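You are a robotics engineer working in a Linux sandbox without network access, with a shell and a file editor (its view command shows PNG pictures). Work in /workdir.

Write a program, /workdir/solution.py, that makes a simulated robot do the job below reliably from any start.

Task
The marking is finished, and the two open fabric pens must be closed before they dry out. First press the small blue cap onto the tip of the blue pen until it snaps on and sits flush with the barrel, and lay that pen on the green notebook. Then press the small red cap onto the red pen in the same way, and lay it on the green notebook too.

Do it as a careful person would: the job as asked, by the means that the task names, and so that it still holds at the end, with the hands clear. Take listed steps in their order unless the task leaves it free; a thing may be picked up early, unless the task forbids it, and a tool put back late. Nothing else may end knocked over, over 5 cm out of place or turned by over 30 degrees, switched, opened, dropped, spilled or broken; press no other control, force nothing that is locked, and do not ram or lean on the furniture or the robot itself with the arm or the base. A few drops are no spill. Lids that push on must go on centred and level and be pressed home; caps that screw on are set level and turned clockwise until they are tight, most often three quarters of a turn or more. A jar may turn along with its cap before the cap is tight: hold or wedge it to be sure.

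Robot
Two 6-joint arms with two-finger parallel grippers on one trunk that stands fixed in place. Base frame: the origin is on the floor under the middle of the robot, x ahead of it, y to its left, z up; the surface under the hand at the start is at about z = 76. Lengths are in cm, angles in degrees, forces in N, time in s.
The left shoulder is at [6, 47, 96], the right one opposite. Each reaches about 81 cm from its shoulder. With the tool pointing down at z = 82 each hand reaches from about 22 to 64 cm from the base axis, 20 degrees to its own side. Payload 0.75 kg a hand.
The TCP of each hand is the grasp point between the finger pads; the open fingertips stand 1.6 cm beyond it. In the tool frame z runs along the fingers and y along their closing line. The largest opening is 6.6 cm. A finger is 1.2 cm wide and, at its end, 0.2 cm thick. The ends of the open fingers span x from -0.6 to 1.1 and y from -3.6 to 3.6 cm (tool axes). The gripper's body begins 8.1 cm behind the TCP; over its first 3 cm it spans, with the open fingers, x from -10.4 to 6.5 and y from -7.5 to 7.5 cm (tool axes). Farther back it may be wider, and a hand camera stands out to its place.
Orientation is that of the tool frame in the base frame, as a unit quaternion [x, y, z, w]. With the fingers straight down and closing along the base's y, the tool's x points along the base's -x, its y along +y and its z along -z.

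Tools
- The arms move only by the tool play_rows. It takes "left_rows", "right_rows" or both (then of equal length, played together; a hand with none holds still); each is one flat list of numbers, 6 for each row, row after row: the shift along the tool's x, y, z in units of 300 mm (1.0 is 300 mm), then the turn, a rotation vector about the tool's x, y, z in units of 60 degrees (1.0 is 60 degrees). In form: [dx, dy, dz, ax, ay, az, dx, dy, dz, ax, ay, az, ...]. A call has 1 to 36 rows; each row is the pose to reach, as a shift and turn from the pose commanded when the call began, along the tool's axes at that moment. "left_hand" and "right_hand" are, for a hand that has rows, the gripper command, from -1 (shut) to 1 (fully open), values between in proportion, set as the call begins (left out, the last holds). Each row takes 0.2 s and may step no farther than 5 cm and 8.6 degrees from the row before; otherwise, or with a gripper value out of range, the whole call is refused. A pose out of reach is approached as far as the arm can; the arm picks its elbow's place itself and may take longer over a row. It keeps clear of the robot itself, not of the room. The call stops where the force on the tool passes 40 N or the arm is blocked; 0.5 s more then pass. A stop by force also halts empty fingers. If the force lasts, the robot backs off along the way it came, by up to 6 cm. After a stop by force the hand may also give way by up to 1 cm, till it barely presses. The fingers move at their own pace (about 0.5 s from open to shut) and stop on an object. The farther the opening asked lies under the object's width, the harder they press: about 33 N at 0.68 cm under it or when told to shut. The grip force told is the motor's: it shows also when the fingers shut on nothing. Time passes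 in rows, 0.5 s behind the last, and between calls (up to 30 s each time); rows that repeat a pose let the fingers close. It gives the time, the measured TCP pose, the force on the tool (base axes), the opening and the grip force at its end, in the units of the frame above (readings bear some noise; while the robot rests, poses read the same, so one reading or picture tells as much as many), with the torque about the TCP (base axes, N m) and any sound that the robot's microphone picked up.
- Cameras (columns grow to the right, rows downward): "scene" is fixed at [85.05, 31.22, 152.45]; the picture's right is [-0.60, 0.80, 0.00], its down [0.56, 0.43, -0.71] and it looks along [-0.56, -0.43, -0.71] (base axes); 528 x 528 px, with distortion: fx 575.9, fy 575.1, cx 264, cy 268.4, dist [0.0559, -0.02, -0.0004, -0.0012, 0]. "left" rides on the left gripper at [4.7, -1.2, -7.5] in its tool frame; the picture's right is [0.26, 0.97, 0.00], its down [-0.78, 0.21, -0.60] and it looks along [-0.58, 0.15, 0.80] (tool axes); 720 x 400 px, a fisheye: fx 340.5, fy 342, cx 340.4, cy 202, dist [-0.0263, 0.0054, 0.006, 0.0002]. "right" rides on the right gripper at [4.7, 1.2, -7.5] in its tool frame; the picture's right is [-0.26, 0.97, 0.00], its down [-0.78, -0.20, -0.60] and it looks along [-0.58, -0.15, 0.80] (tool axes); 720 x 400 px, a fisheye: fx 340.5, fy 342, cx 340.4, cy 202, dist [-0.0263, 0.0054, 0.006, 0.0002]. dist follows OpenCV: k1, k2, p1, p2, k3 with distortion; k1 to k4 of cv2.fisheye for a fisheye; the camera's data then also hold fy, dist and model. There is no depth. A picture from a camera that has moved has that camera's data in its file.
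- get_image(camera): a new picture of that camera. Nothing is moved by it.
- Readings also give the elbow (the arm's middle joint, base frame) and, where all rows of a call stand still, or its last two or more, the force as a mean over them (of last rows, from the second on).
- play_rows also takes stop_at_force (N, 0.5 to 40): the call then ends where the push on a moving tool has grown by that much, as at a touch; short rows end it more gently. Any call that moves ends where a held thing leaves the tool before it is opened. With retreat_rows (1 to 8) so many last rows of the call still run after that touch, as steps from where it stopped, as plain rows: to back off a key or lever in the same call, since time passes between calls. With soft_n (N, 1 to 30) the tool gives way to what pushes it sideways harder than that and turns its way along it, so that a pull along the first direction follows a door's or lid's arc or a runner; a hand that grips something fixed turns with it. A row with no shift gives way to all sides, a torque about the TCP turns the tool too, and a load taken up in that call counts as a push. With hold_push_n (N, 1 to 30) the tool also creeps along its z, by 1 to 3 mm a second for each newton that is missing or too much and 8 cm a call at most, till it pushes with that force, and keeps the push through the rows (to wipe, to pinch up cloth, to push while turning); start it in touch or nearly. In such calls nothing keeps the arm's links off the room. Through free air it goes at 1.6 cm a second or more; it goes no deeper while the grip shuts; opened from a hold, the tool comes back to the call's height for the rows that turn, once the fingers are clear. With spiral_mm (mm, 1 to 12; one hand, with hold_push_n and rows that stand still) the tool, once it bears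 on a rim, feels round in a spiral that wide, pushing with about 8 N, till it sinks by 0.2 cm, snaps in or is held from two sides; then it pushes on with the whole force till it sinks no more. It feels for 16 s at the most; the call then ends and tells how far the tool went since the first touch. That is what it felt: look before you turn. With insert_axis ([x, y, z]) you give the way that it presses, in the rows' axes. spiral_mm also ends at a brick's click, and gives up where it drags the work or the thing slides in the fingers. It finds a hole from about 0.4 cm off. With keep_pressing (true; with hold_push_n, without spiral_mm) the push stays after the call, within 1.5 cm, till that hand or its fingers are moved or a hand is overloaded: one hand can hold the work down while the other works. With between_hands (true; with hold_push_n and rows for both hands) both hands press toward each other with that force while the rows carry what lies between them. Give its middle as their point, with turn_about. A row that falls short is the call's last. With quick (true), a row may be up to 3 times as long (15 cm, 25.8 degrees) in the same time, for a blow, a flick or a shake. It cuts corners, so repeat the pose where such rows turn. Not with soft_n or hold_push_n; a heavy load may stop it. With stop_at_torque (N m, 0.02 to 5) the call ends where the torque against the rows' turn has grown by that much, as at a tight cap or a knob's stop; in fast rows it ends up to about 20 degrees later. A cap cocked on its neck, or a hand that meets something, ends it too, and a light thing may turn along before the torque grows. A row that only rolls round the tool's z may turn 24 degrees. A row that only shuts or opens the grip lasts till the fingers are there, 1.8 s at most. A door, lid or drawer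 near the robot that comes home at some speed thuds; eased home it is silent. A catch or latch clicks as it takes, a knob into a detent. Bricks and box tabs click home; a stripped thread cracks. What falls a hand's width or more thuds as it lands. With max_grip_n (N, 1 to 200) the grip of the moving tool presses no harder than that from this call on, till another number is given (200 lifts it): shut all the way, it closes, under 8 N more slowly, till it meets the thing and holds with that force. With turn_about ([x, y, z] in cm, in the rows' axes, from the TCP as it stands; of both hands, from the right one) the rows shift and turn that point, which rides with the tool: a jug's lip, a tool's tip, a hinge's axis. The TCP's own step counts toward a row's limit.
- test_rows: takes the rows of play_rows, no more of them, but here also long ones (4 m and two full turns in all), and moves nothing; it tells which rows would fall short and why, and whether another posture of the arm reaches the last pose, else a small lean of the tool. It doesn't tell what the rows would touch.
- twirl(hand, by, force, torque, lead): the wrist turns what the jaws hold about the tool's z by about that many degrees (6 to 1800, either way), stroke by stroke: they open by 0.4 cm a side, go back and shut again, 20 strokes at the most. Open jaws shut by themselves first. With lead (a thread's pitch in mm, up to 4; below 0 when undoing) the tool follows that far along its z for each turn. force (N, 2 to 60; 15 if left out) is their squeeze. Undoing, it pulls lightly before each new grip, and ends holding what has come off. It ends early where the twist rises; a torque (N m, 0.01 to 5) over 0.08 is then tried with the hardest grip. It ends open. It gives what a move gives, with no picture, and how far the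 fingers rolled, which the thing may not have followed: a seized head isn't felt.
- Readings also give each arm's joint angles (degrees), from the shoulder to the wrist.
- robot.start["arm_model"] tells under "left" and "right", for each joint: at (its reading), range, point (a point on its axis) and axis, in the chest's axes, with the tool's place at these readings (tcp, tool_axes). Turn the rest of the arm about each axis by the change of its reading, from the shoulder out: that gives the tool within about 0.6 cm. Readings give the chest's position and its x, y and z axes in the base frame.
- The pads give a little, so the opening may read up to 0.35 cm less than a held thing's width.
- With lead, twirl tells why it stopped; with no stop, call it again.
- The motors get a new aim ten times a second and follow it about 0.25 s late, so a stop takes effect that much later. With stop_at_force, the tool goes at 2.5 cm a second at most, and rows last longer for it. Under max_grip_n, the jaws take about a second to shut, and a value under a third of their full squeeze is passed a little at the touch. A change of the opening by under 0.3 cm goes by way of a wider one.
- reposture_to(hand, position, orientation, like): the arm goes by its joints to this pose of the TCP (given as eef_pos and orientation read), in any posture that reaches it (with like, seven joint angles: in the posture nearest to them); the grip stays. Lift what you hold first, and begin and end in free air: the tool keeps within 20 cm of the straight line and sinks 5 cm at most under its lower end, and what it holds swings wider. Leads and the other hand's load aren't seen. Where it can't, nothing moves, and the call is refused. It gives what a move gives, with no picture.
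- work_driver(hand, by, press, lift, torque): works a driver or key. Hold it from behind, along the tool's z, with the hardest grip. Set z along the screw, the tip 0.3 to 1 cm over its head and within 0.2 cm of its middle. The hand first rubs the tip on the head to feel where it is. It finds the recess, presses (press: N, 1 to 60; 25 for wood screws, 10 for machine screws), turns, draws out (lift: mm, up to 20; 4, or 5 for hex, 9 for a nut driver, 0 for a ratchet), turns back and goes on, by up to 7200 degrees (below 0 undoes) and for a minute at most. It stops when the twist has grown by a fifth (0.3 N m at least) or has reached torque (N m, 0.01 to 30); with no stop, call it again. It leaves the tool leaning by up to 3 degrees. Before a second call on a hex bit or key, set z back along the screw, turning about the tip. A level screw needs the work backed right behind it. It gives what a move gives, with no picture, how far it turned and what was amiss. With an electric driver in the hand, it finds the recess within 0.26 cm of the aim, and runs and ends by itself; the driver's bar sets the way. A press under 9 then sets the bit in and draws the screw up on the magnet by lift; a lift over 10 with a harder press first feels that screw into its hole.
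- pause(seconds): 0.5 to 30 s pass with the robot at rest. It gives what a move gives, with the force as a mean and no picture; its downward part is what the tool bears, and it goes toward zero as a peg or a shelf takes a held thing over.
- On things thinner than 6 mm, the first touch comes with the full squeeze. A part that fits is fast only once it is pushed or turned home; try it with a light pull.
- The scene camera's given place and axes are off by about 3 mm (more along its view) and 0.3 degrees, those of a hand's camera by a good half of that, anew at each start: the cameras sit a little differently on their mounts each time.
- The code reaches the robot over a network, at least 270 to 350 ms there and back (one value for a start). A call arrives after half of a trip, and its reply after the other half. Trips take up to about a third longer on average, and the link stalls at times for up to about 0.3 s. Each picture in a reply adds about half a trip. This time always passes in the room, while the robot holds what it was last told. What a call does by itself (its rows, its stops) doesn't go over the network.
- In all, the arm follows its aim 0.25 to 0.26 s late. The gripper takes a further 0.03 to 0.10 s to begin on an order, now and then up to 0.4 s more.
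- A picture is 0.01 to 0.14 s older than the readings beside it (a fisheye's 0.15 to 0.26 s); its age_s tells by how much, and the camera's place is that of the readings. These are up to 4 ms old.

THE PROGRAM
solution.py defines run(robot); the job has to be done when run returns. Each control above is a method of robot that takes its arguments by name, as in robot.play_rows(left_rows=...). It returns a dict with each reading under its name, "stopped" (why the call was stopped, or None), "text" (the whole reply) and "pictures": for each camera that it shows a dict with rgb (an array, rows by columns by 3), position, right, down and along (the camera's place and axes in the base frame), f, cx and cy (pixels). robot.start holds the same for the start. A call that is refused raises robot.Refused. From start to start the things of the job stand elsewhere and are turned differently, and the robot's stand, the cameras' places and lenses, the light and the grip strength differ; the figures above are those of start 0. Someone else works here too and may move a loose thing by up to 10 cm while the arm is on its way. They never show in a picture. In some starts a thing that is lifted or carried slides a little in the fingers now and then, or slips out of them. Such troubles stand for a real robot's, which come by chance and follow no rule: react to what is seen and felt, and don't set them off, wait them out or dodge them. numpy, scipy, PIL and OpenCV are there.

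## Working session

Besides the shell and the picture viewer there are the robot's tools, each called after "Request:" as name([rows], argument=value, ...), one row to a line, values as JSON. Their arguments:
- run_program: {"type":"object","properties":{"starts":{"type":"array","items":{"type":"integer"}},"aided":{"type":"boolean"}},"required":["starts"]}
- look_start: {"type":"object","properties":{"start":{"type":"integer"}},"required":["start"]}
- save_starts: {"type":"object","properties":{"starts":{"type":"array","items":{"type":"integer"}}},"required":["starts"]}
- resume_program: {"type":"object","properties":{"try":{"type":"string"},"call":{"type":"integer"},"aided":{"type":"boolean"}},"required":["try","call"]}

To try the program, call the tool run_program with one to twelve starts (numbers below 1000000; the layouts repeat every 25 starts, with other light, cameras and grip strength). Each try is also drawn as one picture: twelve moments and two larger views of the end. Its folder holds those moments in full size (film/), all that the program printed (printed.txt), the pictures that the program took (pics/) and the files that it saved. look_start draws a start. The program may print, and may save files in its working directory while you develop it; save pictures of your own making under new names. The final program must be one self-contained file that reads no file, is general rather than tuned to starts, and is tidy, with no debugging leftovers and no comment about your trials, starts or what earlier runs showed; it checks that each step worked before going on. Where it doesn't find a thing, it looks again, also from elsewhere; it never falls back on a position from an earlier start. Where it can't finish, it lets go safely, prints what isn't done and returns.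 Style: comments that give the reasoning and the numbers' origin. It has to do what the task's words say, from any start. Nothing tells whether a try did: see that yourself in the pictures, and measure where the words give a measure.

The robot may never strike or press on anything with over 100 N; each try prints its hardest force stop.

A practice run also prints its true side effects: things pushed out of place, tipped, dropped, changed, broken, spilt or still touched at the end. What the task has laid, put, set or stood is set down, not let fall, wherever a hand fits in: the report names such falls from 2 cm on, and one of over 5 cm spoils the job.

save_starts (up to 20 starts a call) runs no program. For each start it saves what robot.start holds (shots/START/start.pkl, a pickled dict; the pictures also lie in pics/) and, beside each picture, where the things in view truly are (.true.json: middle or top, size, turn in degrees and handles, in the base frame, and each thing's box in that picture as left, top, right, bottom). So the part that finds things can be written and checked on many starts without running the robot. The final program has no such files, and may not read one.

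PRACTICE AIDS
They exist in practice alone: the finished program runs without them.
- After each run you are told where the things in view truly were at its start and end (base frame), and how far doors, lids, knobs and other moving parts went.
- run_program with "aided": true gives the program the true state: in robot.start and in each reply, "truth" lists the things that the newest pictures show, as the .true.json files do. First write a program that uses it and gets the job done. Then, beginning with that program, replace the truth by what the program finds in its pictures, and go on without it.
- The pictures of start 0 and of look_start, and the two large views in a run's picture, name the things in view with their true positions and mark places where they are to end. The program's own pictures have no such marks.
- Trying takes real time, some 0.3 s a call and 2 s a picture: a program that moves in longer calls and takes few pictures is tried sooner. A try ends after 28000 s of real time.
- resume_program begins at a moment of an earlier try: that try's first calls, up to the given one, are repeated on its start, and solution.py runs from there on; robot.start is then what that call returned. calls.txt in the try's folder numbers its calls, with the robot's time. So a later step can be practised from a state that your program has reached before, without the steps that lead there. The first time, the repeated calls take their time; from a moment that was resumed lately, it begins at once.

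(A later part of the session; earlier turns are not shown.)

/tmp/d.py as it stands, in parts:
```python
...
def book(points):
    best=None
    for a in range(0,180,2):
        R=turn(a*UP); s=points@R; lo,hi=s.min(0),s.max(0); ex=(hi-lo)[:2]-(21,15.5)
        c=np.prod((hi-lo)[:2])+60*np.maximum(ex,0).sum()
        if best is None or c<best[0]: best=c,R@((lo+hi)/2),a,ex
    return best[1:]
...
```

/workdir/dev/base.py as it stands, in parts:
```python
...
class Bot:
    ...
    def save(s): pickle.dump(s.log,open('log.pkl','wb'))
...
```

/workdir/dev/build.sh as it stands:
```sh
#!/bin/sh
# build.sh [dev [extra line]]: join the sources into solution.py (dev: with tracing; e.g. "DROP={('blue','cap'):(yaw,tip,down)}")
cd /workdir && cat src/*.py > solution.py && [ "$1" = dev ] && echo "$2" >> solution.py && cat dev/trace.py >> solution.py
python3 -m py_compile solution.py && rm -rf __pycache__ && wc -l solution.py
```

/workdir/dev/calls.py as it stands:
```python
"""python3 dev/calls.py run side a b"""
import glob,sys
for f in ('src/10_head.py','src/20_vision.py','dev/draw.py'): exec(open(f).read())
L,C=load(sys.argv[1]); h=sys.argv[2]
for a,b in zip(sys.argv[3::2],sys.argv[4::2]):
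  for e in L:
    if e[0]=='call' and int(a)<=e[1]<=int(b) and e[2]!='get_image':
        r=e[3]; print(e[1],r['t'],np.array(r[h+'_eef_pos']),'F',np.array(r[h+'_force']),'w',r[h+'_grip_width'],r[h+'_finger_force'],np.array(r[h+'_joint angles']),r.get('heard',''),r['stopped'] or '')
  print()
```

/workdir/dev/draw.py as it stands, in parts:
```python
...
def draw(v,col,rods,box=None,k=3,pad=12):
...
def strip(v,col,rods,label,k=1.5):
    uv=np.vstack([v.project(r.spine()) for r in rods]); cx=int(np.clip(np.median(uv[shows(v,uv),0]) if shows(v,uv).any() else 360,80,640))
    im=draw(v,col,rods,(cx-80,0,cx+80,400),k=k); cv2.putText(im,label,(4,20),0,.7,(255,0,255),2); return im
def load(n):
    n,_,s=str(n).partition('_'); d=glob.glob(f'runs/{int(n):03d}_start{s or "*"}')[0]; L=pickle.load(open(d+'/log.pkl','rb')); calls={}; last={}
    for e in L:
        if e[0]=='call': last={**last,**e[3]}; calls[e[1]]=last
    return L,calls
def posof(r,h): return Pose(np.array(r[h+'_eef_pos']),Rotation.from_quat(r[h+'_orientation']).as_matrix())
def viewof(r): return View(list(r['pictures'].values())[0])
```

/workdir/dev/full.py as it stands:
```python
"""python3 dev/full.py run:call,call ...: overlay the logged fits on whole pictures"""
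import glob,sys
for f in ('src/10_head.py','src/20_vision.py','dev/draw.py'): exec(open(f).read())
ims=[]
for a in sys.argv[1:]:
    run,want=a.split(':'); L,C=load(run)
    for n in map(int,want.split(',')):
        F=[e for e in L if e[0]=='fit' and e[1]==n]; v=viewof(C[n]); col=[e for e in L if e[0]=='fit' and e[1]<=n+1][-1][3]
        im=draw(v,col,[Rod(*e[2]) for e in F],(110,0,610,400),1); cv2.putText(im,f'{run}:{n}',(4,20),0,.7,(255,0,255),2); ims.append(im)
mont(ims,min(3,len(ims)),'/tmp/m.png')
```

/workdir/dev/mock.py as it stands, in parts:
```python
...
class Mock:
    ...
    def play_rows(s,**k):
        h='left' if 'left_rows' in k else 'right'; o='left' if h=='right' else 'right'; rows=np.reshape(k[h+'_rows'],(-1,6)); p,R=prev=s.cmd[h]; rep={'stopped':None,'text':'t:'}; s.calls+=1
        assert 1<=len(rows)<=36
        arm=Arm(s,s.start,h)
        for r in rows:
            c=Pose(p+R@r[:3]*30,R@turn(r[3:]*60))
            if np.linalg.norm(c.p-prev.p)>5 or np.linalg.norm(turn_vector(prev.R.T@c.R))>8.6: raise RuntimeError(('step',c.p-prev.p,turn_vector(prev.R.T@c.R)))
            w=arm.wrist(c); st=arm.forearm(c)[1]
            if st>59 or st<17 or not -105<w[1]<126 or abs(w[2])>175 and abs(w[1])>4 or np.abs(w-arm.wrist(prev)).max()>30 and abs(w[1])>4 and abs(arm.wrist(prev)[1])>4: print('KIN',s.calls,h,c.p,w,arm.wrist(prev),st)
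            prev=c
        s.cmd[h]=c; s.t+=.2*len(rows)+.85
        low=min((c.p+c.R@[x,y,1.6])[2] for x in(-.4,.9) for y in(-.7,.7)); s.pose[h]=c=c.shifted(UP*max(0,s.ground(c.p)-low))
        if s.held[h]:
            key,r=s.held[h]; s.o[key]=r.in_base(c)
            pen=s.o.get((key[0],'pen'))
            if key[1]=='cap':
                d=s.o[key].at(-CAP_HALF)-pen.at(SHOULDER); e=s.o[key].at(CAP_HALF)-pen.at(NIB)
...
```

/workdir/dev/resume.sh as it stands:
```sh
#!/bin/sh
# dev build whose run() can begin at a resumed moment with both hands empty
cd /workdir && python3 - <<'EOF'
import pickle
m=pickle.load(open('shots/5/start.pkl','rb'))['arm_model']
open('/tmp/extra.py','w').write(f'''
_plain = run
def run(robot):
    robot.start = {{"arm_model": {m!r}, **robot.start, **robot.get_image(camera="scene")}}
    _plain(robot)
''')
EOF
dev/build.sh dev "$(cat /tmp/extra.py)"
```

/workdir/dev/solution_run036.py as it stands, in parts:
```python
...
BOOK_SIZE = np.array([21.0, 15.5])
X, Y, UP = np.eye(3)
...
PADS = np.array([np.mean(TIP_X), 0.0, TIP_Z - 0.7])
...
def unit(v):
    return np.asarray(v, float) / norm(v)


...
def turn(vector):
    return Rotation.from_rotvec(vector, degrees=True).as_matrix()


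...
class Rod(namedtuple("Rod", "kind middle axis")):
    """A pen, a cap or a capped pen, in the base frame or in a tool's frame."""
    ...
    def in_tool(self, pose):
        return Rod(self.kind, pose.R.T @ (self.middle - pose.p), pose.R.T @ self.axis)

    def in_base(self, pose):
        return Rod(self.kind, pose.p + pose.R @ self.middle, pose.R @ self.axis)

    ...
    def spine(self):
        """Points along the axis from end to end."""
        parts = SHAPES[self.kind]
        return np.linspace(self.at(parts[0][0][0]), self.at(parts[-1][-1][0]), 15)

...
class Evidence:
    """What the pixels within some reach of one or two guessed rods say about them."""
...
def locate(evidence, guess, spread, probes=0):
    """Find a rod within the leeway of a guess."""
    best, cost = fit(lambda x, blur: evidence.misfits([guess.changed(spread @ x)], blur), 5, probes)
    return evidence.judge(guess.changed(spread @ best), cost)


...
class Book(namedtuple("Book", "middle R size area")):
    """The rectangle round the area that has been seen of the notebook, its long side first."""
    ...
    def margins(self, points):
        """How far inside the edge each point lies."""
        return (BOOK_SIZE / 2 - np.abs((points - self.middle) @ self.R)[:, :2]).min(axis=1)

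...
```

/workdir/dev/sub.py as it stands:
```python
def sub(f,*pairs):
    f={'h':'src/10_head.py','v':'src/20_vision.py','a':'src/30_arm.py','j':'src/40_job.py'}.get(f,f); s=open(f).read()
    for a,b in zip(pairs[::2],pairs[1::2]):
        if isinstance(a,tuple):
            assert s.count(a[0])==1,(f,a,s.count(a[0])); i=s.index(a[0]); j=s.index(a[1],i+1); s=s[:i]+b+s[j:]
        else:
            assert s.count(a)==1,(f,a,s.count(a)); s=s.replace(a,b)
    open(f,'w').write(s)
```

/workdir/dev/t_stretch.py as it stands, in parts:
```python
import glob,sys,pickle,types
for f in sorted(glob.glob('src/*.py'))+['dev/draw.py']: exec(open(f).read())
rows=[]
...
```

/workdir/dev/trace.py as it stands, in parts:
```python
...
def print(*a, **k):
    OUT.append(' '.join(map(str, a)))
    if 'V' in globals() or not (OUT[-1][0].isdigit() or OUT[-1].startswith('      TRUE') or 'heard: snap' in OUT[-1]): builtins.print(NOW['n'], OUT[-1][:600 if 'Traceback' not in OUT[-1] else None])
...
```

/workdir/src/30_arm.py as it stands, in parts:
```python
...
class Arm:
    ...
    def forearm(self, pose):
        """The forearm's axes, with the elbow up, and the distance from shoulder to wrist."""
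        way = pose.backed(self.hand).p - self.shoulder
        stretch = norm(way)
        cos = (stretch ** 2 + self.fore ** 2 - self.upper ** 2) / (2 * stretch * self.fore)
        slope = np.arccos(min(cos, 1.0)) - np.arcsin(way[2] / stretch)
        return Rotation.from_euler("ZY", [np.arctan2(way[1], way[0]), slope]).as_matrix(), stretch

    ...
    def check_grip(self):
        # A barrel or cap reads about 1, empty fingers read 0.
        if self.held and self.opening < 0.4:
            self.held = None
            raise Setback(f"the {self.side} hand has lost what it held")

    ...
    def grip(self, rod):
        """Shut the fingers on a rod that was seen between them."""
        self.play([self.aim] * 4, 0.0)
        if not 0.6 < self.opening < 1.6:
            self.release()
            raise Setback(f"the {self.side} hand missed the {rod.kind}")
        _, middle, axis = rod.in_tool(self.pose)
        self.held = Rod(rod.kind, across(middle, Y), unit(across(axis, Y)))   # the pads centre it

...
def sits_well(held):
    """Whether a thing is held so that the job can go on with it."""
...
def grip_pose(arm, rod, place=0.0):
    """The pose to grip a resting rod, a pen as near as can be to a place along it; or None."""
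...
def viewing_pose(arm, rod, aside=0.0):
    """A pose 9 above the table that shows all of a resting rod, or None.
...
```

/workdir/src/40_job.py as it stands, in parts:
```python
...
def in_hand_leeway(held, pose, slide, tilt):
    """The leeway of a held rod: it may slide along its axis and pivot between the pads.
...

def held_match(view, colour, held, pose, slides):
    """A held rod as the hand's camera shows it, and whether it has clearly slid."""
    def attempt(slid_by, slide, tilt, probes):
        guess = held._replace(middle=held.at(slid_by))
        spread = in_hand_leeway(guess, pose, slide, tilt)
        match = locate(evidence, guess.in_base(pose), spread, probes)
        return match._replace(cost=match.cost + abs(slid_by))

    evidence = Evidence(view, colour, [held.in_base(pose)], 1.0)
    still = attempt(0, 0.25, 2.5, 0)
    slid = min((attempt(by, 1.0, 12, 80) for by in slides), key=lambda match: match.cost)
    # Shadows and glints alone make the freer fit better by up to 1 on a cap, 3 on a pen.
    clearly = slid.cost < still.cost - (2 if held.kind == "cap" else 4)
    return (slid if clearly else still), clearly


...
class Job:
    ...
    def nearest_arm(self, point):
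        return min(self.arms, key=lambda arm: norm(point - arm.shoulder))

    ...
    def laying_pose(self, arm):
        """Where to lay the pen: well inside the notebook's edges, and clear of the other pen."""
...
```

```bash
cd /workdir && python3 dev/calls.py 037_130 left 187 190; python3 dev/calls.py 037_130 left 205 208; cat > dev/t_width.py <<'EOF'
import glob,re,numpy as np
R=[]
for f in sorted(glob.glob('runs/*/trace.txt')):
    if int(f[5:8])<18: continue
    for l in open(f):
        m=re.search(r'grip (left|right) (.*?)\[(.*?)\].*held .*?\[(.*?)\]\[(.*?)\] w([\d.]+)',l)
        if m and m[2]!='cap':
            p,mid,ax=(np.array(m[i].split(),float) for i in (3,4,5))
            if p[2]>85:
                z=mid[2]+ax[2]*(0.35-mid[0])/ax[0]; R.append((float(m[6]),round(z,2),m[1],m[2],f[5:-10],l.split()[0]))
        elif 'grip' in l and 'missed' in l and 'pen' in l: print(f,l[:150].strip())
R.sort(); print(len(R),np.quantile([r[0] for r in R],[0,.02,.05,.1,.25,.5,1]))
for r in R[:22]: print(r)
for lo in np.arange(.2,1.2,.1):
    w=[r[0] for r in R if lo<=r[1]<lo+.1]
    if w: print(round(lo,1),len(w),np.min(w),np.median(w))
EOF
python3 dev/t_width.py; python3 dev/full.py 037_130:251,258,270 037_130:185,181,183
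```

```text
187 331.9 [36.78 -1.58 99.97] F [-6.4 12.   2.7] w 2.98 0.0 [ 57.8  21.9   0.  114.1   0.6 -45.8  31.2]  
188 333.7 [36.84 -1.64 99.92] F [-5.3 10.5  5.8] w 0.55 32.9 [ 57.8  22.    0.  114.    0.7 -45.8  31.2]  
189 335.4 [36.85 -1.66 99.92] F [-3.2  7.9  3.4] w 2.96 0.1 [ 57.9  22.1   0.  113.9   0.9 -45.8  31.1]  
190 337.0 [33.69  2.95 98.53] F [  7.1 -11.7  -7.9] w 2.96 0.0 [ 58.2  16.3   0.  127.    1.3 -51.6  31. ]  

205 362.0 [36.64 -1.62 99.64] F [-6.2 11.4  4.4] w 2.96 0.2 [ 57.8  22.1   0.  114.3   0.1 -45.8  32. ]  
206 363.8 [36.69 -1.65 99.6 ] F [-6.6 11.5  3.2] w 0.59 32.6 [ 57.8  22.1   0.  114.1   0.2 -45.6  31.5]  
207 365.5 [36.72 -1.7  99.55] F [-5.  10.3  4.2] w 2.98 0.1 [ 57.8  22.2   0.  114.    0.2 -45.3  31.6]  
208 367.1 [33.82  2.97 98.34] F [  6.6 -12.5  -8.1] w 2.98 0.1 [ 57.7  16.4   0.  126.9   0.  -51.1  31.9]  

runs/037_start130/trace.txt 189 335s grip left pen[36.03 -2.86 97.87][0.45 0.27 0.85] RAISED Setback('the left hand missed the pen')
runs/037_start130/trace.txt 207 366s grip left pen[35.9  -2.68 97.62][0.47 0.26 0.84] RAISED Setback('the left hand missed the pen')
279 [0.61 0.67 0.7  0.74 0.84 0.88 0.94]
(0.61, np.float64(0.49), 'left', 'pen', '037_start130', '253')
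(0.64, np.float64(0.5), 'right', 'pen', '020_start34', '391')
(0.65, np.float64(0.47), 'left', 'pen', '023_start5', '612')
(0.66, np.float64(0.54), 'left', 'pen', '023_start5', '332')
(0.67, np.float64(0.5), 'left', 'pen', '018_start30', '161')
(0.67, np.float64(0.55), 'left', 'pen', '018_start5', '159')
(0.67, np.float64(0.87), 'left', 'pen', '018_start30', '34')
(0.68, np.float64(0.45), 'right', 'capped', '027_start22', '160')
(0.68, np.float64(0.49), 'right', 'pen', '032_start102', '37')
(0.68, np.float64(0.52), 'left', 'pen', '027_start5', '154')
(0.69, np.float64(0.43), 'left', 'pen', '019_start5', '163')
(0.69, np.float64(0.48), 'left', 'pen', '025_start0', '44')
(0.69, np.float64(0.57), 'right', 'capped', '028_start60', '74')
(0.7, np.float64(0.46), 'right', 'capped', '024_start47', '179')
(0.7, np.float64(0.55), 'right', 'capped', '019_start22', '173')
(0.7, np.float64(0.58), 'left', 'pen', '028_start55', '151')
(0.7, np.float64(0.82), 'left', 'pen', '037_start130', '56')
(0.71, np.float64(0.61), 'left', 'pen', '018_start29', '166')
(0.72, np.float64(0.44), 'right', 'capped', '029_start69', '162')
(0.72, np.float64(0.49), 'right', 'capped pen', '032_start97', '166')
(0.72, np.float64(0.52), 'right', 'pen', '024_start43', '229')
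(0.72, np.float64(0.53), 'right', 'capped', '019_start22', '77')
0.2 1 0.91 0.91
0.3 6 0.84 0.885
0.4 79 0.61 0.88
0.5 125 0.66 0.88
0.6 47 0.71 0.88
0.7 10 0.8 0.895
0.8 7 0.67 0.88
0.9 3 0.91 0.91
```

View /tmp/m.png

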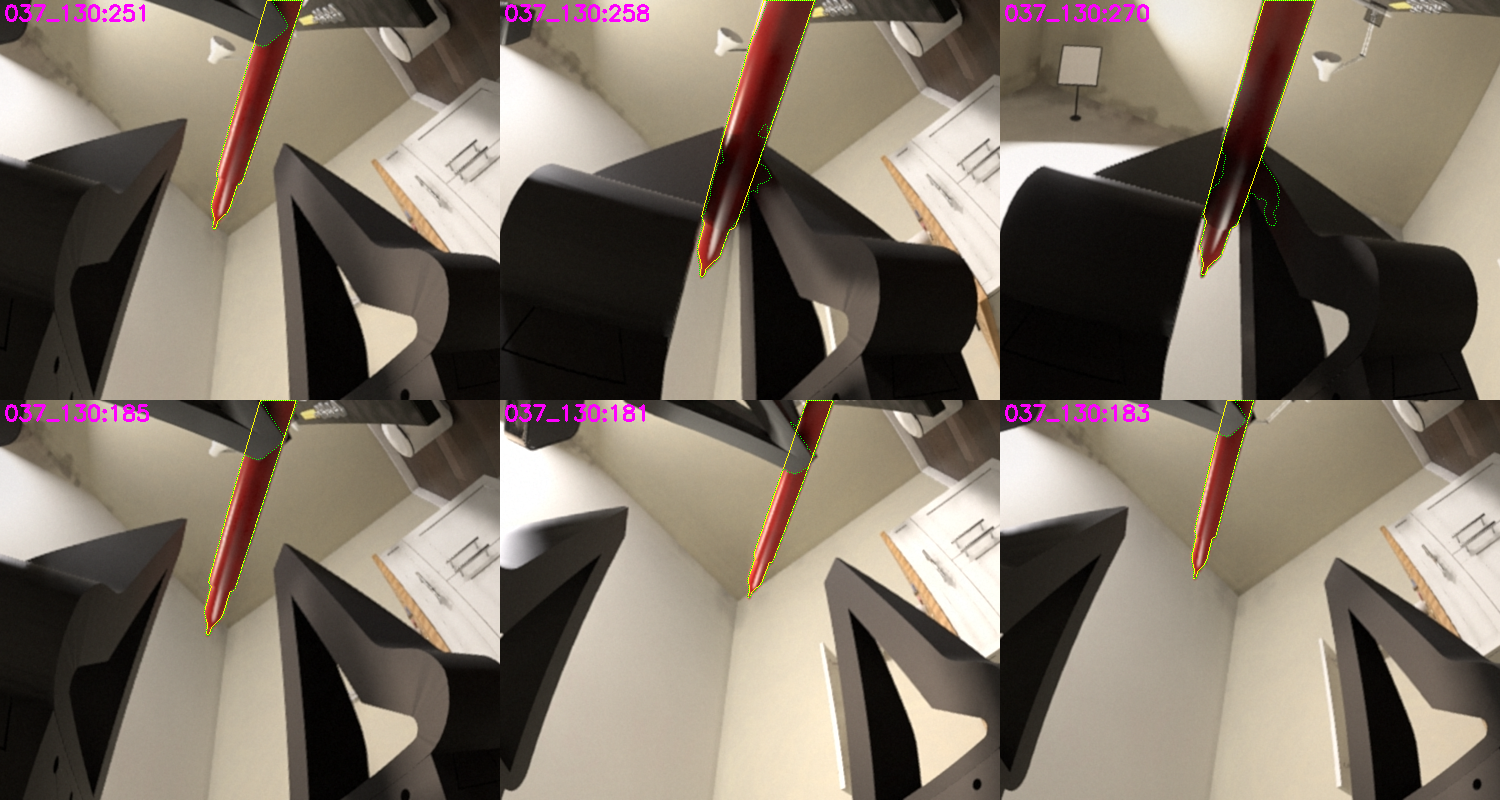

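```bash
cd /workdir && python3 dev/calls.py 037_130 left 252 270 | cut -c1-80; cat > dev/t_width2.py <<'EOF'
import glob,re,sys
for f in sorted(glob.glob('src/*.py'))+['dev/draw.py']: exec(open(f).read())
R=[]
for f in sorted(glob.glob('runs/*/trace.txt')):
    if int(f[5:8])<24: continue
    lines=open(f).read().split('\n'); L=None
    for i,l in enumerate(lines):
        m=re.search(r'grip (left|right) (.*?)\[(.*?)\].*held .*?\[(.*?)\]\[(.*?)\] w([\d.]+)',l)
        if m and m[2]!='cap':
            p,mid,ax=(np.array(m[i].split(),float) for i in (3,4,5))
            if p[2]<85: continue
            nxt=next((x for x in lines[i:i+12] if 'held_match' in x),None)
            if not nxt: continue
            if L is None: L,C=load(f.split('/')[1].replace('start',''))
            n=int(nxt.split()[0]); col=[e for e in L if e[0]=='fit' and e[1]==n][0][3]; v=viewof(C[n]); P=posof(C[n],m[1]); held=Rod(m[2],mid,unit(ax))
            ev=Evidence(v,col,[held.in_base(P)],1.2); sp=in_hand_leeway(held,P,.4,4); sp[:,1]*=6; sp[:,2]*=.5
            r=locate(ev,held.in_base(P),sp).rod.in_tool(P)
            z=lambda r:r.middle[2]+r.axis[2]*(0.35-r.middle[0])/r.axis[0]
            R.append((float(m[6]),z(held),z(r),m[2]=='pen'))
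R=np.array(R); np.save('/tmp/w.npy',R)
for lo in np.arange(.6,.95,.04):
    S=R[(R[:,0]>=lo)&(R[:,0]<lo+.04)]
    if len(S): print(round(lo,2),len(S),np.quantile(S[:,2],[0,.25,.5,.75,1]),S[:,3].sum())
EOF
time python3 dev/t_width2.py
```

```text
252 442.4 [36.8  -1.25 99.96] F [-7.1 11.8  2.2] w 2.98 0.2 [ 57.1  21.    0.  1
253 444.2 [36.84 -1.33 99.93] F [-5.7 12.3  3.3] w 0.61 32.5 [ 57.2  21.2   0.  
254 446.7 [36.85 -1.38 99.94] F [-4.5  9.4  3. ] w 0.61 33.0 [ 57.2  21.2   0.  
255 448.4 [36.86 -1.4  99.92] F [-4.3  8.8  2.8] w 0.61 33.3 [ 57.2  21.3   0.  
256 453.4 [36.87 -1.45 99.92] F [-3.  6.  3.] w 0.61 32.9 [ 57.3  21.3   0.  114
257 454.4 [36.87 -1.46 99.92] F [-2.8  6.1  2.1] w 0.61 32.6 [ 57.3  21.4   0.  
259 457.9 [36.87 -1.48 99.9 ] F [-2.8  5.   1.2] w 0.61 33.1 [ 57.3  21.4   0.  
261 461.2 [36.86 -1.5  99.88] F [-2.2  4.4  2.5] w 0.61 33.5 [ 57.3  21.4   0.  
263 464.2 [36.87 -1.52 99.88] F [-1.7  2.8  2.2] w 0.61 33.1 [ 57.3  21.5   0.  
264 466.0 [36.87 -1.53 99.86] F [-2.1  3.8  2.8] w 0.61 33.0 [ 57.3  21.5   0.  
265 467.9 [36.87 -1.54 99.85] F [-1.8  3.1  2.8] w 0.61 33.3 [ 57.3  21.5   0.  
266 472.8 [33.3   9.17 98.57] F [-11.2  14.1   0.6] w 0.61 33.4 [54.4 21.   0.  
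267 476.4 [33.34  9.14 98.6 ] F [-8.  10.4  0.6] w 0.61 33.2 [54.3 21.1  0.  75.
269 481.8 [ 34.35 -17.72  93.32] F [-7.3 16.1  6.5] w 0.61 33.2 [ 66.3  49.6   0
Traceback (most recent call last):
  File "/workdir/dev/t_width2.py", line 16, in <module>
    ev=Evidence(v,col,[held.in_base(P)],1.2); sp=in_hand_leeway(held,P,.4,4); sp[:,1]*=6; sp[:,2]*=.5
  File "<string>", line 133, in __init__
  File "<string>", line 121, in spine
KeyError: 'capped'

real	0m0.368s
user	0m0.469s
sys	0m0.079s
```

```bash
cd /workdir && sed -i "s/held=Rod(m\[2\],/held=Rod('pen' if m[2]=='pen' else 'capped pen',/" dev/t_width2.py && time python3 dev/t_width2.py
```

```text
0.6 1 [0.22 0.22 0.22 0.22 0.22] 1.0
0.68 12 [-0.06  0.33  0.43  0.56  1.11] 6.0
0.72 13 [0.18 0.38 0.57 0.63 0.8 ] 2.0
0.76 9 [0.09 0.2  0.43 0.58 1.34] 1.0
0.8 13 [0.01 0.3  0.63 0.77 1.07] 1.0
0.84 63 [0.01 0.54 0.67 0.82 1.28] 4.0
0.88 79 [0.14 0.7  0.9  1.13 1.83] 4.0
0.92 5 [0.44 0.53 0.84 1.03 1.28] 0.0
real	0m36.997s
user	0m33.797s
sys	0m2.548s
```

```bash
cd /workdir && python3 - <<'EOF'
exec(open('dev/sub.py').read())
sub('a','''        # A barrel or cap reads about 1, empty fingers read 0.
        if self.held and self.opening < 0.4:''','''        # A barrel or cap reads about 1, or down to 0.5 deep in the fingers; empty, they read 0.
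        if self.held and self.opening < 0.3:''',
'if not 0.6 < self.opening < 1.6:','if not 0.45 < self.opening < 1.6:')
EOF
sed -i 's/st>59 or/st>60.3 or/' dev/mock.py; awk 'length>100' src/*.py; (timeout 550 python3 dev/mock.py 0 3:3 > /tmp/a.txt 2>&1 &) ; timeout 550 python3 dev/mock.py 5 1:1; sleep 20; cat /tmp/a.txt
```

```text
===== 5
Both pens are capped and lie on the notebook.
OK t 324 calls 147 pics 63 [3.2, 3.6]
===== 1:1
EVENT slide 92 left ('red', 'pen') [36.77  0.21 95.81] [0.31 0.2  0.93]
Both pens are capped and lie on the notebook.
OK t 239 calls 113 pics 50 [3.5, 2.8]
===== 0
Both pens are capped and lie on the notebook.
OK t 253 calls 117 pics 51 [3.5, 3.5]
===== 3:3
EVENT drop 16 right ('blue', 'cap') [ 34.75 -13.83  76.55] [-0.91  0.41  0.  ]
Trying again: the right hand has lost what it held.
EVENT slide 32 left ('blue', 'pen') [33.85  0.26 89.32] [ 0.   -0.01  1.  ]
Trying again: the nib has not gone into the cap.
Trying again: the pen has slid in the fingers.
EVENT drop 149 left ('blue', 'pen') [28.93 -0.91 76.55] [-0.1 -1.   0. ]
Trying again: the left hand has lost what it held.
Both pens are capped and lie on the notebook.
OK t 506 calls 236 pics 82 [2.9, 3.3]
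```

```bash
cd /workdir && cat > dev/t_moved.py <<'EOF'
import glob,sys,pickle,types,json
for f in sorted(glob.glob('src/*.py')): exec(open(f).read())
np.set_printoptions(precision=1,suppress=True,linewidth=160)
done=set()
for n in map(int,sys.argv[1:]):
    st=pickle.load(open(f'shots/{n}/start.pkl','rb')); T=json.load(open(f'shots/{n}/pics/000_scene.true.json'))['things']
    job=Job(types.SimpleNamespace(start=st))
    for t in T:
        c=np.array(t['centre']); bad=[]; worst=0
        if (t['name'],*c) in done: continue
        done.add((t['name'],*c))
        for ang in range(0,360,30):
            p=c+10*turn(ang*UP)@X
            if 'fabric pen' in t['name']:
                rod=Rod('pen',p,turn((t['yaw']+90)*UP)@X)
                if not any(grip_pose(a,rod) and viewing_pose(a,rod) for a in job.arms): bad.append(ang)
            elif 'cap' in t['name']:
                rod=Rod('cap',p,UP); a=job.arms[1]; g=grip_pose(a,rod)
                if not (g and sits_well(rod.in_tool(g)) and viewing_pose(a,rod,1)): bad.append(ang)
            elif t['name']=='notebook':
                job.book=Book(p,turn((t['yaw']+90)*UP),BOOK_SIZE,0); a=job.nearest_arm(p); job.places={}
                ax=turn(20*Y)@-X; a.held=Rod('capped pen',PADS-[0,0,.3]+1.7*ax,ax)
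                try:
                    for col in ('blue','red'):
                        g=job.laying_pose(a); r=job.places[col,'capped pen']=a.held.in_base(g); m=job.book.margins(r.spine()).min()
                        worst=max(worst,a.forearm(g)[1])
                        if m<1: bad.append((ang,col,round(m,1)))
                        if not viewing_pose(a,r) or not grip_pose(a,r): bad.append((ang,col,'view'))
                except Setback: bad.append((ang,col,'none'))
                a.held=None
        if bad or worst>56.5: print(n,t['name'],c,bad,round(worst,1),flush=True)
EOF
(timeout 570 python3 dev/t_moved.py $(seq 0 2 24) > /tmp/a.txt 2>&1 &); timeout 570 python3 dev/t_moved.py 5 $(seq 1 2 23); sleep 5; while pgrep -f t_moved.py >/dev/null && [ $SECONDS -lt 570 ]; do sleep 3; [ $(pgrep -fc "python3 dev/t_moved") -le 1 ] && break; done; cat /tmp/a.txt
```

```text
5 notebook [ 63.6 -68.2  76.7] [(0, 'blue', np.float64(0.2)), (0, 'red', np.float64(0.3)), (30, 'red', np.float64(0.2)), (300, 'blue', np.float64(0.3)), (300, 'red', np.float64(0.3)), (330, 'red', np.float64(0.7))] 59.2
1 notebook [48.3 -4.6 76.6] [(0, 'red', np.float64(0.3)), (30, 'blue', np.float64(0.7)), (30, 'red', np.float64(0.9))] 56.9
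7 notebook [49.  -4.9 76.6] [(0, 'blue', np.float64(0.7)), (0, 'red', np.float64(0.7)), (30, 'blue', np.float64(0.2)), (30, 'red', np.float64(0.3)), (60, 'red', np.float64(0.3))] 57.4
19 notebook [ 51.3 -13.9  76.7] [(30, 'red', np.float64(0.3)), (60, 'red', np.float64(0.3))] 55.6
23 notebook [48.  -4.9 76.6] [(0, 'red', np.float64(0.2)), (30, 'blue', np.float64(0.7)), (30, 'red', np.float64(0.9))] 56.3
0 notebook [ 51.8 -14.4  76.7] [(0, 'red', np.float64(0.3)), (30, 'red', np.float64(0.2)), (60, 'red', np.float64(0.2))] 56.1
2 notebook [ 52.5 -16.3  76.7] [(30, 'red', np.float64(0.3)), (60, 'red', np.float64(0.3))] 55.9
4 notebook [ 47.4 -10.8  76.6] [(30, 'red', np.float64(0.3)), (60, 'red', np.float64(0.3))] 56.2
6 notebook [ 53.5 -19.6  76.7] [(30, 'red', np.float64(0.3))] 56.9
10 notebook [ 55.6 -20.6  76.7] [(30, 'red', np.float64(0.3))] 55.9
18 notebook [ 60.6 -19.4  76.7] [(0, 'red', np.float64(0.2)), (30, 'red', np.float64(0.2)), (60, 'blue', np.float64(0.3)), (60, 'red', np.float64(0.3)), (90, 'red', np.float64(0.3))] 59.4
24 notebook [ 56.2 -22.1  76.7] [(30, 'red', np.float64(0.3))] 56.2
```

```bash
cd /workdir && sed -i "s/if m<1: bad.append((ang,col,round(m,1)))/mm=job.book.margins(r.spine())[7]\n                        if m<1 or mm<2.5: bad.append((ang,col,round(float(m),1),round(float(mm),1)))/" dev/t_moved.py && (timeout 500 python3 dev/t_moved.py 0 4 18 24 > /tmp/a.txt 2>&1 &); timeout 500 python3 dev/t_moved.py 5 1 7 19; sleep 8; cat /tmp/a.txt
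```

```text
5 notebook [ 63.6 -68.2  76.7] [(0, 'blue', 0.2, 3.7), (0, 'red', 0.3, 6.5), (30, 'red', 0.2, 3.7), (300, 'blue', 0.3, 5.8), (300, 'red', 0.3, 5.7), (330, 'red', 0.7, 5.8)] 59.2
1 notebook [48.3 -4.6 76.6] [(0, 'red', 0.3, 6.5), (30, 'blue', 0.7, 5.7), (30, 'red', 0.9, 2.8)] 56.9
7 notebook [49.  -4.9 76.6] [(0, 'blue', 0.7, 5.8), (0, 'red', 0.7, 5.8), (30, 'blue', 0.2, 3.7), (30, 'red', 0.3, 6.5), (60, 'red', 0.3, 5.8)] 57.4
19 notebook [ 51.3 -13.9  76.7] [(30, 'red', 0.3, 6.5), (60, 'red', 0.3, 6.5)] 55.6
0 notebook [ 51.8 -14.4  76.7] [(0, 'red', 0.3, 5.8), (30, 'red', 0.2, 3.8), (60, 'red', 0.2, 3.8)] 56.1
4 notebook [ 47.4 -10.8  76.6] [(30, 'red', 0.3, 6.5), (60, 'red', 0.3, 5.8)] 56.2
18 notebook [ 60.6 -19.4  76.7] [(0, 'red', 0.2, 3.8), (30, 'red', 0.2, 3.8), (60, 'blue', 0.3, 4.7), (60, 'red', 0.3, 5.8), (90, 'red', 0.3, 5.8)] 59.4
24 notebook [ 56.2 -22.1  76.7] [(30, 'red', 0.3, 5.7)] 56.2
```

```bash
cd /workdir; dev/build.sh && awk 'length>100' solution.py; grep -nE "DROP|pickle|open\(|truth|trace" solution.py; md5sum solution.py
```

```text
1392 solution.py
bb7e8ae14bb336f604971e556316e0fe  solution.py
```

Request:
run_program(starts=[118,119,120,121,122,123,124,125,126,155,180,205])

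```text
start 118: the program ran to its end; ended at 295 s after 183 calls; force stops 0; side effects: none; picture: runs/038_start118/film.png
truly, at the start (base frame, cm): blue fabric pen middle [46.3, 8.7, 76.5], turned -3.0 degrees; notebook middle [60.6, -19.4, 76.7], turned -78.0 degrees; red fabric pen middle [38.3, 8.7, 76.5], turned -3.0 degrees; pen cap middle [42.0, -12.0, 77.7], turned -90.0 degrees; pen cap middle [36.0, -12.0, 77.7], turned -90.0 degrees; pattern weight middle [64.0, 18.5, 77.5], turned -90.0 degrees; pocket welt piece middle [72.0, -17.0, 76.1], its own corners [[63.0, -12.0, 76.0], [63.0, -22.0, 76.0], [81.0, -22.0, 76.1], [81.0, -12.0, 76.0]], 100% lying open
truly, at the end (base frame, cm): blue fabric pen middle [60.7, -21.6, 77.9], turned -63.0 degrees; notebook middle [60.6, -19.4, 76.7], turned -78.0 degrees; red fabric pen middle [59.6, -17.5, 77.9], turned -64.0 degrees; pattern weight middle [64.0, 18.5, 77.5], turned -90.0 degrees; pen cap middle [65.9, -18.9, 78.0], turned -62.0 degrees; pen cap middle [64.8, -14.8, 78.0], turned -63.0 degrees
Both pens are capped and lie on the notebook.

start 119: the program ran to its end; ended at 354 s after 204 calls; force stops 0; side effects: none; picture: runs/038_start119/film.png
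truly, at the start (base frame, cm): blue fabric pen middle [41.3, 13.7, 76.5], turned -3.0 degrees; notebook middle [51.3, -13.9, 76.7], turned 82.0 degrees; red fabric pen middle [33.3, 13.7, 76.5], turned -3.0 degrees; pen cap middle [31.0, -7.0, 77.7], turned -90.0 degrees; pen cap middle [37.0, -7.0, 77.7], turned -90.0 degrees; pattern weight middle [59.0, 23.5, 77.5], turned -90.0 degrees; pocket welt piece middle [67.0, -12.0, 76.1], its own corners [[58.0, -7.0, 76.0], [58.0, -17.0, 76.0], [76.0, -17.0, 76.1], [76.0, -7.0, 76.0]], 100% lying open
truly, at the end (base frame, cm): blue fabric pen middle [50.8, -10.9, 77.9], turned -110.0 degrees; notebook middle [51.3, -13.9, 76.7], turned 82.0 degrees; red fabric pen middle [50.4, -15.0, 77.9], turned -111.0 degrees; pen cap middle [55.9, -17.0, 78.0], turned -112.0 degrees; pen cap middle [56.2, -12.9, 78.0], turned -110.0 degrees; pattern weight middle [66.5, 23.7, 77.5], turned -70.0 degrees
Both pens are capped and lie on the notebook.

start 120: the program ran to its end; ended at 383 s after 223 calls; force stops 0; side effects: none; picture: runs/038_start120/film.png
truly, at the start (base frame, cm): blue fabric pen middle [41.3, 13.7, 76.5], turned -3.0 degrees; notebook middle [40.5, -20.4, 76.6], turned -178.0 degrees; red fabric pen middle [33.3, 13.7, 76.5], turned -3.0 degrees; pen cap middle [31.0, -7.0, 77.7], turned -90.0 degrees; pen cap middle [37.0, -7.0, 77.7], turned -90.0 degrees; pattern weight middle [59.0, 23.5, 77.5], turned -90.0 degrees; pattern weight middle [66.5, 23.7, 77.5], turned -70.0 degrees
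truly, at the end (base frame, cm): blue fabric pen middle [42.5, -20.6, 77.9], turned 17.0 degrees; notebook middle [40.5, -20.4, 76.6], turned -178.0 degrees; red fabric pen middle [38.3, -20.9, 77.9], turned 18.0 degrees; pen cap middle [36.5, -15.4, 77.9], turned 16.0 degrees; pen cap middle [40.7, -15.1, 77.9], turned 17.0 degrees; pattern weight middle [59.0, 23.5, 77.5], turned -90.0 degrees; pattern weight middle [66.5, 23.7, 77.5], turned -70.0 degrees
Trying again: the blue pen is not before the left hand.
Trying again: the blue pen is not where it was seen.
Both pens are capped and lie on the notebook.

start 121: the program ran to its end; ended at 709 s after 473 calls; force stops 0; side effects: none; picture: runs/038_start121/film.png
truly, at the start (base frame, cm): blue fabric pen middle [41.3, 8.7, 76.5], turned -3.0 degrees; notebook middle [51.4, -20.8, 76.7], turned 99.0 degrees; red fabric pen middle [33.3, 8.7, 76.5], turned -3.0 degrees; pen cap middle [37.0, -12.0, 77.7], turned -90.0 degrees; pen cap middle [31.0, -12.0, 77.7], turned -90.0 degrees; pattern weight middle [59.0, 18.5, 77.5], turned -90.0 degrees; pattern weight middle [66.5, 18.7, 77.5], turned -70.0 degrees; pattern weight middle [74.0, 18.3, 77.5], turned -50.0 degrees; pocket welt piece middle [67.0, -17.0, 76.1], its own corners [[58.0, -12.0, 76.0], [58.0, -22.0, 76.0], [76.0, -22.0, 76.1], [76.0, -12.0, 76.0]], 100% lying open
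truly, at the end (base frame, cm): blue fabric pen middle [51.1, -22.4, 77.9], turned -69.0 degrees; notebook middle [51.4, -20.8, 76.7], turned 99.0 degrees; red fabric pen middle [50.7, -17.4, 77.9], turned -70.0 degrees; pen cap middle [56.5, -20.2, 78.0], turned -70.0 degrees; pen cap middle [56.2, -15.4, 78.0], turned -71.0 degrees; pattern weight middle [59.0, 18.5, 77.5], turned -90.0 degrees; pattern weight middle [66.5, 18.7, 77.5], turned -70.0 degrees; pocket welt piece middle [67.0, -17.0, 76.1], its own corners [[58.0, -12.0, 76.0], [58.0, -22.0, 76.0], [76.0, -22.0, 76.1], [76.0, -12.0, 76.0]], 100% lying open
truly, parts that move: heat dial turns from 0 (shut) to 270 (open) degrees: 0 at the start, 0 to 0 on the way, 0 at the end; spray button slides from 0 (shut) to 5 (open) mm: -0 at the start, -0 to -0 on the way, -0 at the end; steam slider slides from 0 (shut) to 10 (open) mm: -0 at the start, -0 to -0 on the way, -0 at the end; steam shot button slides from 0 (shut) to 5 (open) mm: -0 at the start, -0 to -0 on the way, -0 at the end; fill flap turns from 0 (shut) to 120 (open) degrees: -0 at the start, -0 to -0 on the way, -0 at the end; self clean button slides from 0 (shut) to 2 (open) mm: -0 at the start, -0 to -0 on the way, -0 at the end
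Trying again: the red capped pen is not where it was seen.
Trying again: the red capped pen is not where it was seen.
Trying again: the red capped pen is not where it was seen.
Trying again: the red capped pen is not where it was seen.
Trying again: the red capped pen is not where it was seen.
Trying again: the red capped pen is not where it was seen.
Trying again: the red capped pen is not where it was seen.
Trying again: the red capped pen is not where it was seen.
Trying again: the red capped pen is not where it was seen.
Giving up: the red capped pen is not where it was seen. Not done: lay the red pen on the notebook; see that the blue pen still lies there.

start 122: the program ran to its end; ended at 304 s after 186 calls; force stops 0; side effects: none; picture: runs/038_start122/film.png
truly, at the start (base frame, cm): blue fabric pen middle [41.3, 3.7, 76.5], turned -3.0 degrees; notebook middle [51.6, -24.2, 76.7], turned 76.0 degrees; red fabric pen middle [33.3, 3.7, 76.5], turned -3.0 degrees; pen cap middle [31.0, -17.0, 77.7], turned -90.0 degrees; pen cap middle [37.0, -17.0, 77.7], turned -90.0 degrees; pattern weight middle [59.0, 13.5, 77.5], turned -90.0 degrees; pocket welt piece middle [67.0, -22.0, 76.1], its own corners [[58.0, -17.0, 76.0], [58.0, -27.0, 76.0], [76.0, -27.0, 76.1], [76.0, -17.0, 76.0]], 100% lying open
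truly, at the end (base frame, cm): blue fabric pen middle [51.3, -20.8, 77.9], turned -120.0 degrees; notebook middle [51.6, -24.2, 76.7], turned 76.0 degrees; red fabric pen middle [50.5, -24.8, 77.9], turned -120.0 degrees; pen cap middle [55.5, -27.7, 78.0], turned -121.0 degrees; pen cap middle [56.3, -23.7, 78.0], turned -121.0 degrees; pattern weight middle [59.0, 13.5, 77.5], turned -90.0 degrees; pocket welt piece middle [67.0, -22.0, 76.1], its own corners [[58.0, -17.0, 76.0], [58.0, -27.0, 76.0], [76.0, -27.0, 76.1], [76.0, -17.0, 76.0]], 100% lying open
Both pens are capped and lie on the notebook.

start 123: the program ran to its end; ended at 313 s after 186 calls; force stops 0; side effects: none; picture: runs/038_start123/film.png
truly, at the start (base frame, cm): blue fabric pen middle [41.3, 18.7, 76.5], turned -3.0 degrees; notebook middle [48.0, -4.9, 76.6], turned -3.0 degrees; red fabric pen middle [33.3, 18.7, 76.5], turned -3.0 degrees; pen cap middle [31.0, -2.0, 77.7], turned -90.0 degrees; pen cap middle [37.0, -2.0, 77.7], turned -90.0 degrees; pattern weight middle [59.0, 28.5, 77.5], turned -90.0 degrees; pattern weight middle [66.5, 28.7, 77.5], turned -70.0 degrees; pattern weight middle [74.0, 28.3, 77.5], turned -50.0 degrees; pocket welt piece middle [67.0, -7.0, 76.1], its own corners [[58.0, -2.0, 76.0], [58.0, -12.0, 76.0], [76.0, -12.0, 76.1], [76.0, -2.0, 76.0]], 100% lying open
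truly, at the end (base frame, cm): blue fabric pen middle [46.1, -4.3, 77.9], turned 11.0 degrees; notebook middle [48.0, -4.9, 76.6], turned -3.0 degrees; red fabric pen middle [50.9, -5.0, 77.9], turned -3.0 degrees; pen cap middle [44.9, 1.3, 77.9], turned 10.0 degrees; pen cap middle [51.2, 0.8, 77.9], turned -5.0 degrees; pattern weight middle [66.5, 28.7, 77.5], turned -70.0 degrees
Both pens are capped and lie on the notebook.

start 124: the program ran to its end; ended at 404 s after 231 calls; force stops 0; side effects: none; picture: runs/038_start124/film.png
truly, at the start (base frame, cm): blue fabric pen middle [46.3, 8.7, 76.5], turned -3.0 degrees; notebook middle [56.2, -22.1, 76.7], turned 86.0 degrees; red fabric pen middle [38.3, 8.7, 76.5], turned -3.0 degrees; pen cap middle [42.0, -12.0, 77.7], turned -90.0 degrees; pen cap middle [36.0, -12.0, 77.7], turned -90.0 degrees; pocket welt piece middle [72.0, -17.0, 76.1], its own corners [[63.0, -12.0, 76.0], [63.0, -22.0, 76.0], [81.0, -22.0, 76.1], [81.0, -12.0, 76.0]], 100% lying open; pattern weight middle [64.0, 18.5, 77.5], turned -90.0 degrees
truly, at the end (base frame, cm): blue fabric pen middle [56.3, -20.4, 77.9], turned -116.0 degrees; notebook middle [55.9, -22.8, 76.7], turned 87.0 degrees; red fabric pen middle [56.2, -23.6, 77.9], turned -115.0 degrees; pen cap middle [61.4, -26.1, 78.0], turned -118.0 degrees; pen cap middle [61.5, -22.9, 78.0], turned -116.0 degrees; pattern weight middle [64.0, 18.5, 77.5], turned -90.0 degrees
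Trying again: the red pen is not before the left hand.
Trying again: the red pen is not where it was seen.
Both pens are capped and lie on the notebook.

start 125: the program ran to its end; ended at 308 s after 191 calls; force stops 0; side effects: none; picture: runs/038_start125/film.png
truly, at the start (base frame, cm): blue fabric pen middle [41.3, 13.7, 76.5], turned -3.0 degrees; notebook middle [51.8, -14.4, 76.7], turned 76.0 degrees; red fabric pen middle [33.3, 13.7, 76.5], turned -3.0 degrees; pen cap middle [37.0, -7.0, 77.7], turned -90.0 degrees; pen cap middle [31.0, -7.0, 77.7], turned -90.0 degrees; pocket welt piece middle [67.0, -12.0, 76.1], its own corners [[58.0, -7.0, 76.0], [58.0, -16.9, 76.0], [75.9, -17.1, 76.1], [76.0, -7.1, 76.0]], 100% lying open; pattern weight middle [59.0, 23.5, 77.5], turned -90.0 degrees; pattern weight middle [66.5, 23.7, 77.5], turned -70.0 degrees
truly, at the end (base frame, cm): blue fabric pen middle [51.4, -16.2, 77.9], turned -127.0 degrees; notebook middle [51.7, -14.4, 76.7], turned 76.0 degrees; red fabric pen middle [52.9, -10.2, 77.9], turned -110.0 degrees; pen cap middle [56.1, -19.4, 78.0], turned -126.0 degrees; pattern weight middle [59.0, 23.5, 77.5], turned -90.0 degrees; pen cap middle [58.3, -12.1, 78.0], turned -110.0 degrees; pattern weight middle [66.5, 23.7, 77.5], turned -70.0 degrees
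Both pens are capped and lie on the notebook.

start 126: the program ran to its end; ended at 323 s after 198 calls; force stops 0; side effects: none; picture: runs/038_start126/film.png
truly, at the start (base frame, cm): blue fabric pen middle [41.3, 18.7, 76.5], turned -3.0 degrees; notebook middle [48.3, -4.6, 76.6], turned 173.0 degrees; red fabric pen middle [33.3, 18.7, 76.5], turned -3.0 degrees; pen cap middle [31.0, -2.0, 77.7], turned -90.0 degrees; pen cap middle [37.0, -2.0, 77.7], turned -90.0 degrees; pattern weight middle [59.0, 28.5, 77.5], turned -90.0 degrees
truly, at the end (base frame, cm): blue fabric pen middle [47.7, -4.5, 77.9], turned 8.0 degrees; notebook middle [48.9, -4.5, 76.6], turned 174.0 degrees; red fabric pen middle [53.1, -5.5, 77.9], turned -7.0 degrees; pattern weight middle [59.0, 28.5, 77.5], turned -90.0 degrees; pen cap middle [47.0, 1.3, 77.9], turned 7.0 degrees; pattern weight middle [66.5, 28.7, 77.5], turned -70.0 degrees; pen cap middle [53.8, 0.3, 77.9], turned -7.0 degrees
Trying again: the blue pen is not before the left hand.
Both pens are capped and lie on the notebook.

start 155: the program ran to its end; ended at 419 s after 234 calls; force stops 0; side effects: none; picture: runs/038_start155/film.png
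truly, at the start (base frame, cm): blue fabric pen middle [74.2, -40.7, 76.5], turned -48.0 degrees; notebook middle [63.6, -68.2, 76.7], turned -128.0 degrees; red fabric pen middle [68.6, -35.0, 76.5], turned -48.0 degrees; pen cap middle [52.3, -48.1, 77.7], turned -135.0 degrees; pen cap middle [56.6, -52.3, 77.7], turned -135.0 degrees
truly, at the end (base frame, cm): blue fabric pen middle [61.6, -70.1, 77.9], turned -141.0 degrees; notebook middle [63.6, -68.2, 76.7], turned -128.0 degrees; red fabric pen middle [64.0, -67.0, 77.9], turned -29.0 degrees
Both pens are capped and lie on the notebook.

start 180: the program ran to its end; ended at 443 s after 246 calls; force stops 0; side effects: none; picture: runs/038_start180/film.png
truly, at the start (base frame, cm): blue fabric pen middle [74.2, -40.7, 76.5], turned -48.0 degrees; notebook middle [63.6, -68.2, 76.7], turned -128.0 degrees; red fabric pen middle [68.6, -35.0, 76.5], turned -48.0 degrees; pen cap middle [52.3, -48.1, 77.7], turned -135.0 degrees; pen cap middle [56.6, -52.3, 77.7], turned -135.0 degrees
truly, at the end (base frame, cm): blue fabric pen middle [61.9, -70.3, 77.9], turned 34.0 degrees; notebook middle [63.6, -68.2, 76.7], turned -129.0 degrees; red fabric pen middle [64.6, -66.7, 77.9], turned -144.0 degrees
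Both pens are capped and lie on the notebook.

start 205: the program ran to its end; ended at 422 s after 247 calls; force stops 0; side effects: none; picture: runs/038_start205/film.png
truly, at the start (base frame, cm): blue fabric pen middle [74.2, -40.7, 76.5], turned -48.0 degrees; notebook middle [63.6, -68.2, 76.7], turned -128.0 degrees; red fabric pen middle [68.6, -35.0, 76.5], turned -48.0 degrees; pen cap middle [52.3, -48.1, 77.7], turned -135.0 degrees; pen cap middle [56.6, -52.3, 77.7], turned -135.0 degrees
truly, at the end (base frame, cm): blue fabric pen middle [61.5, -71.1, 77.9], turned -138.0 degrees; notebook middle [63.6, -68.2, 76.7], turned -128.0 degrees; red fabric pen middle [63.8, -67.7, 77.9], turned -141.0 degrees
Both pens are capped and lie on the notebook.
```

```bash
cd /workdir && cp solution.py dev/solution_run038.py; cat dev/pic.py; ls runs/038_start121/pics | grep png | sed -n '45,80p' | tr '\n' ' '; python3 - <<'EOF'
import cv2,numpy as np
ims=[cv2.imread(f'/workdir/runs/038_start{n}/film.png')[600:] for n in (121,155,180,205)]
cv2.imwrite('/tmp/m.png',np.vstack(ims))
EOF
```

```text
# pic.py colour kind 030_82:259,262 ... : from pics/ (no log needed); cover ring and verdicts -> /tmp/m.png
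import sys,json,glob
exec(''.join(open(f).read() for f in sorted(glob.glob('/workdir/src/*.py'))))
np.set_printoptions(precision=2,suppress=True)
def load(r,s,n):
    f=glob.glob(f'/workdir/runs/{r}_start{s}/pics/{n:03d}_*.png')[-1]; p=json.load(open(f[:-4]+'.json')); p['rgb']=cv2.imread(f)[...,::-1]; return View(p)
if __name__=='__main__':
    kind=sys.argv[1]; ims=[]
    for a in sys.argv[2:]:
        r,colour,ns=a.split(':'); r,s=r.split('_'); book=Book.around(green_points(load(r,s,1)))
        for n in map(int,ns.split(',')):
            v=load(r,s,n); rods=resting_rods(v,colour,kind,book.middle,60); im=v.rgb.copy()
            im[(v.mask('green')==0)&(v.rgb[...,1]<=190)]//=3
            if rods:
                e=Evidence(v,colour,rods[:1],1); ring=np.abs(e.misses(rods[0])[0]-0.6)<0.3
                print(s,n,rods[0].middle,rods[0].axis,'cover',np.mean(e.cover[ring]).round(2),'margin',book.margins(rods[0].spine()).min().round(2),book.middle,book.size)
            for x in (v.rgb,im):
                x=np.ascontiguousarray(x[:,220:500]); cv2.putText(x,f'{s}:{n}',(5,20),0,0.7,(255,0,255),2); ims.append(x)
    while len(ims)%6: ims.append(ims[0]*0)
    cv2.imwrite('/tmp/m.png',np.vstack([np.hstack(ims[i:i+6]) for i in range(0,len(ims),6)])[...,::-1])
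177_left.png 178_left.png 180_left.png 184_right.png 186_right.png 188_right.png 190_right.png 198_right.png 201_right.png 202_scene.png 205_scene.png 214_right.png 215_scene.png 218_scene.png 220_right.png 222_right.png 224_right.png 226_right.png 228_right.png 230_right.png 233_right.png 235_right.png 237_right.png 239_right.png 241_right.png 243_right.png 246_left.png 248_right.png 249_scene.png 252_scene.png 254_right.png 256_right.png 258_right.png 260_right.png 262_right.png 264_right.png 
```

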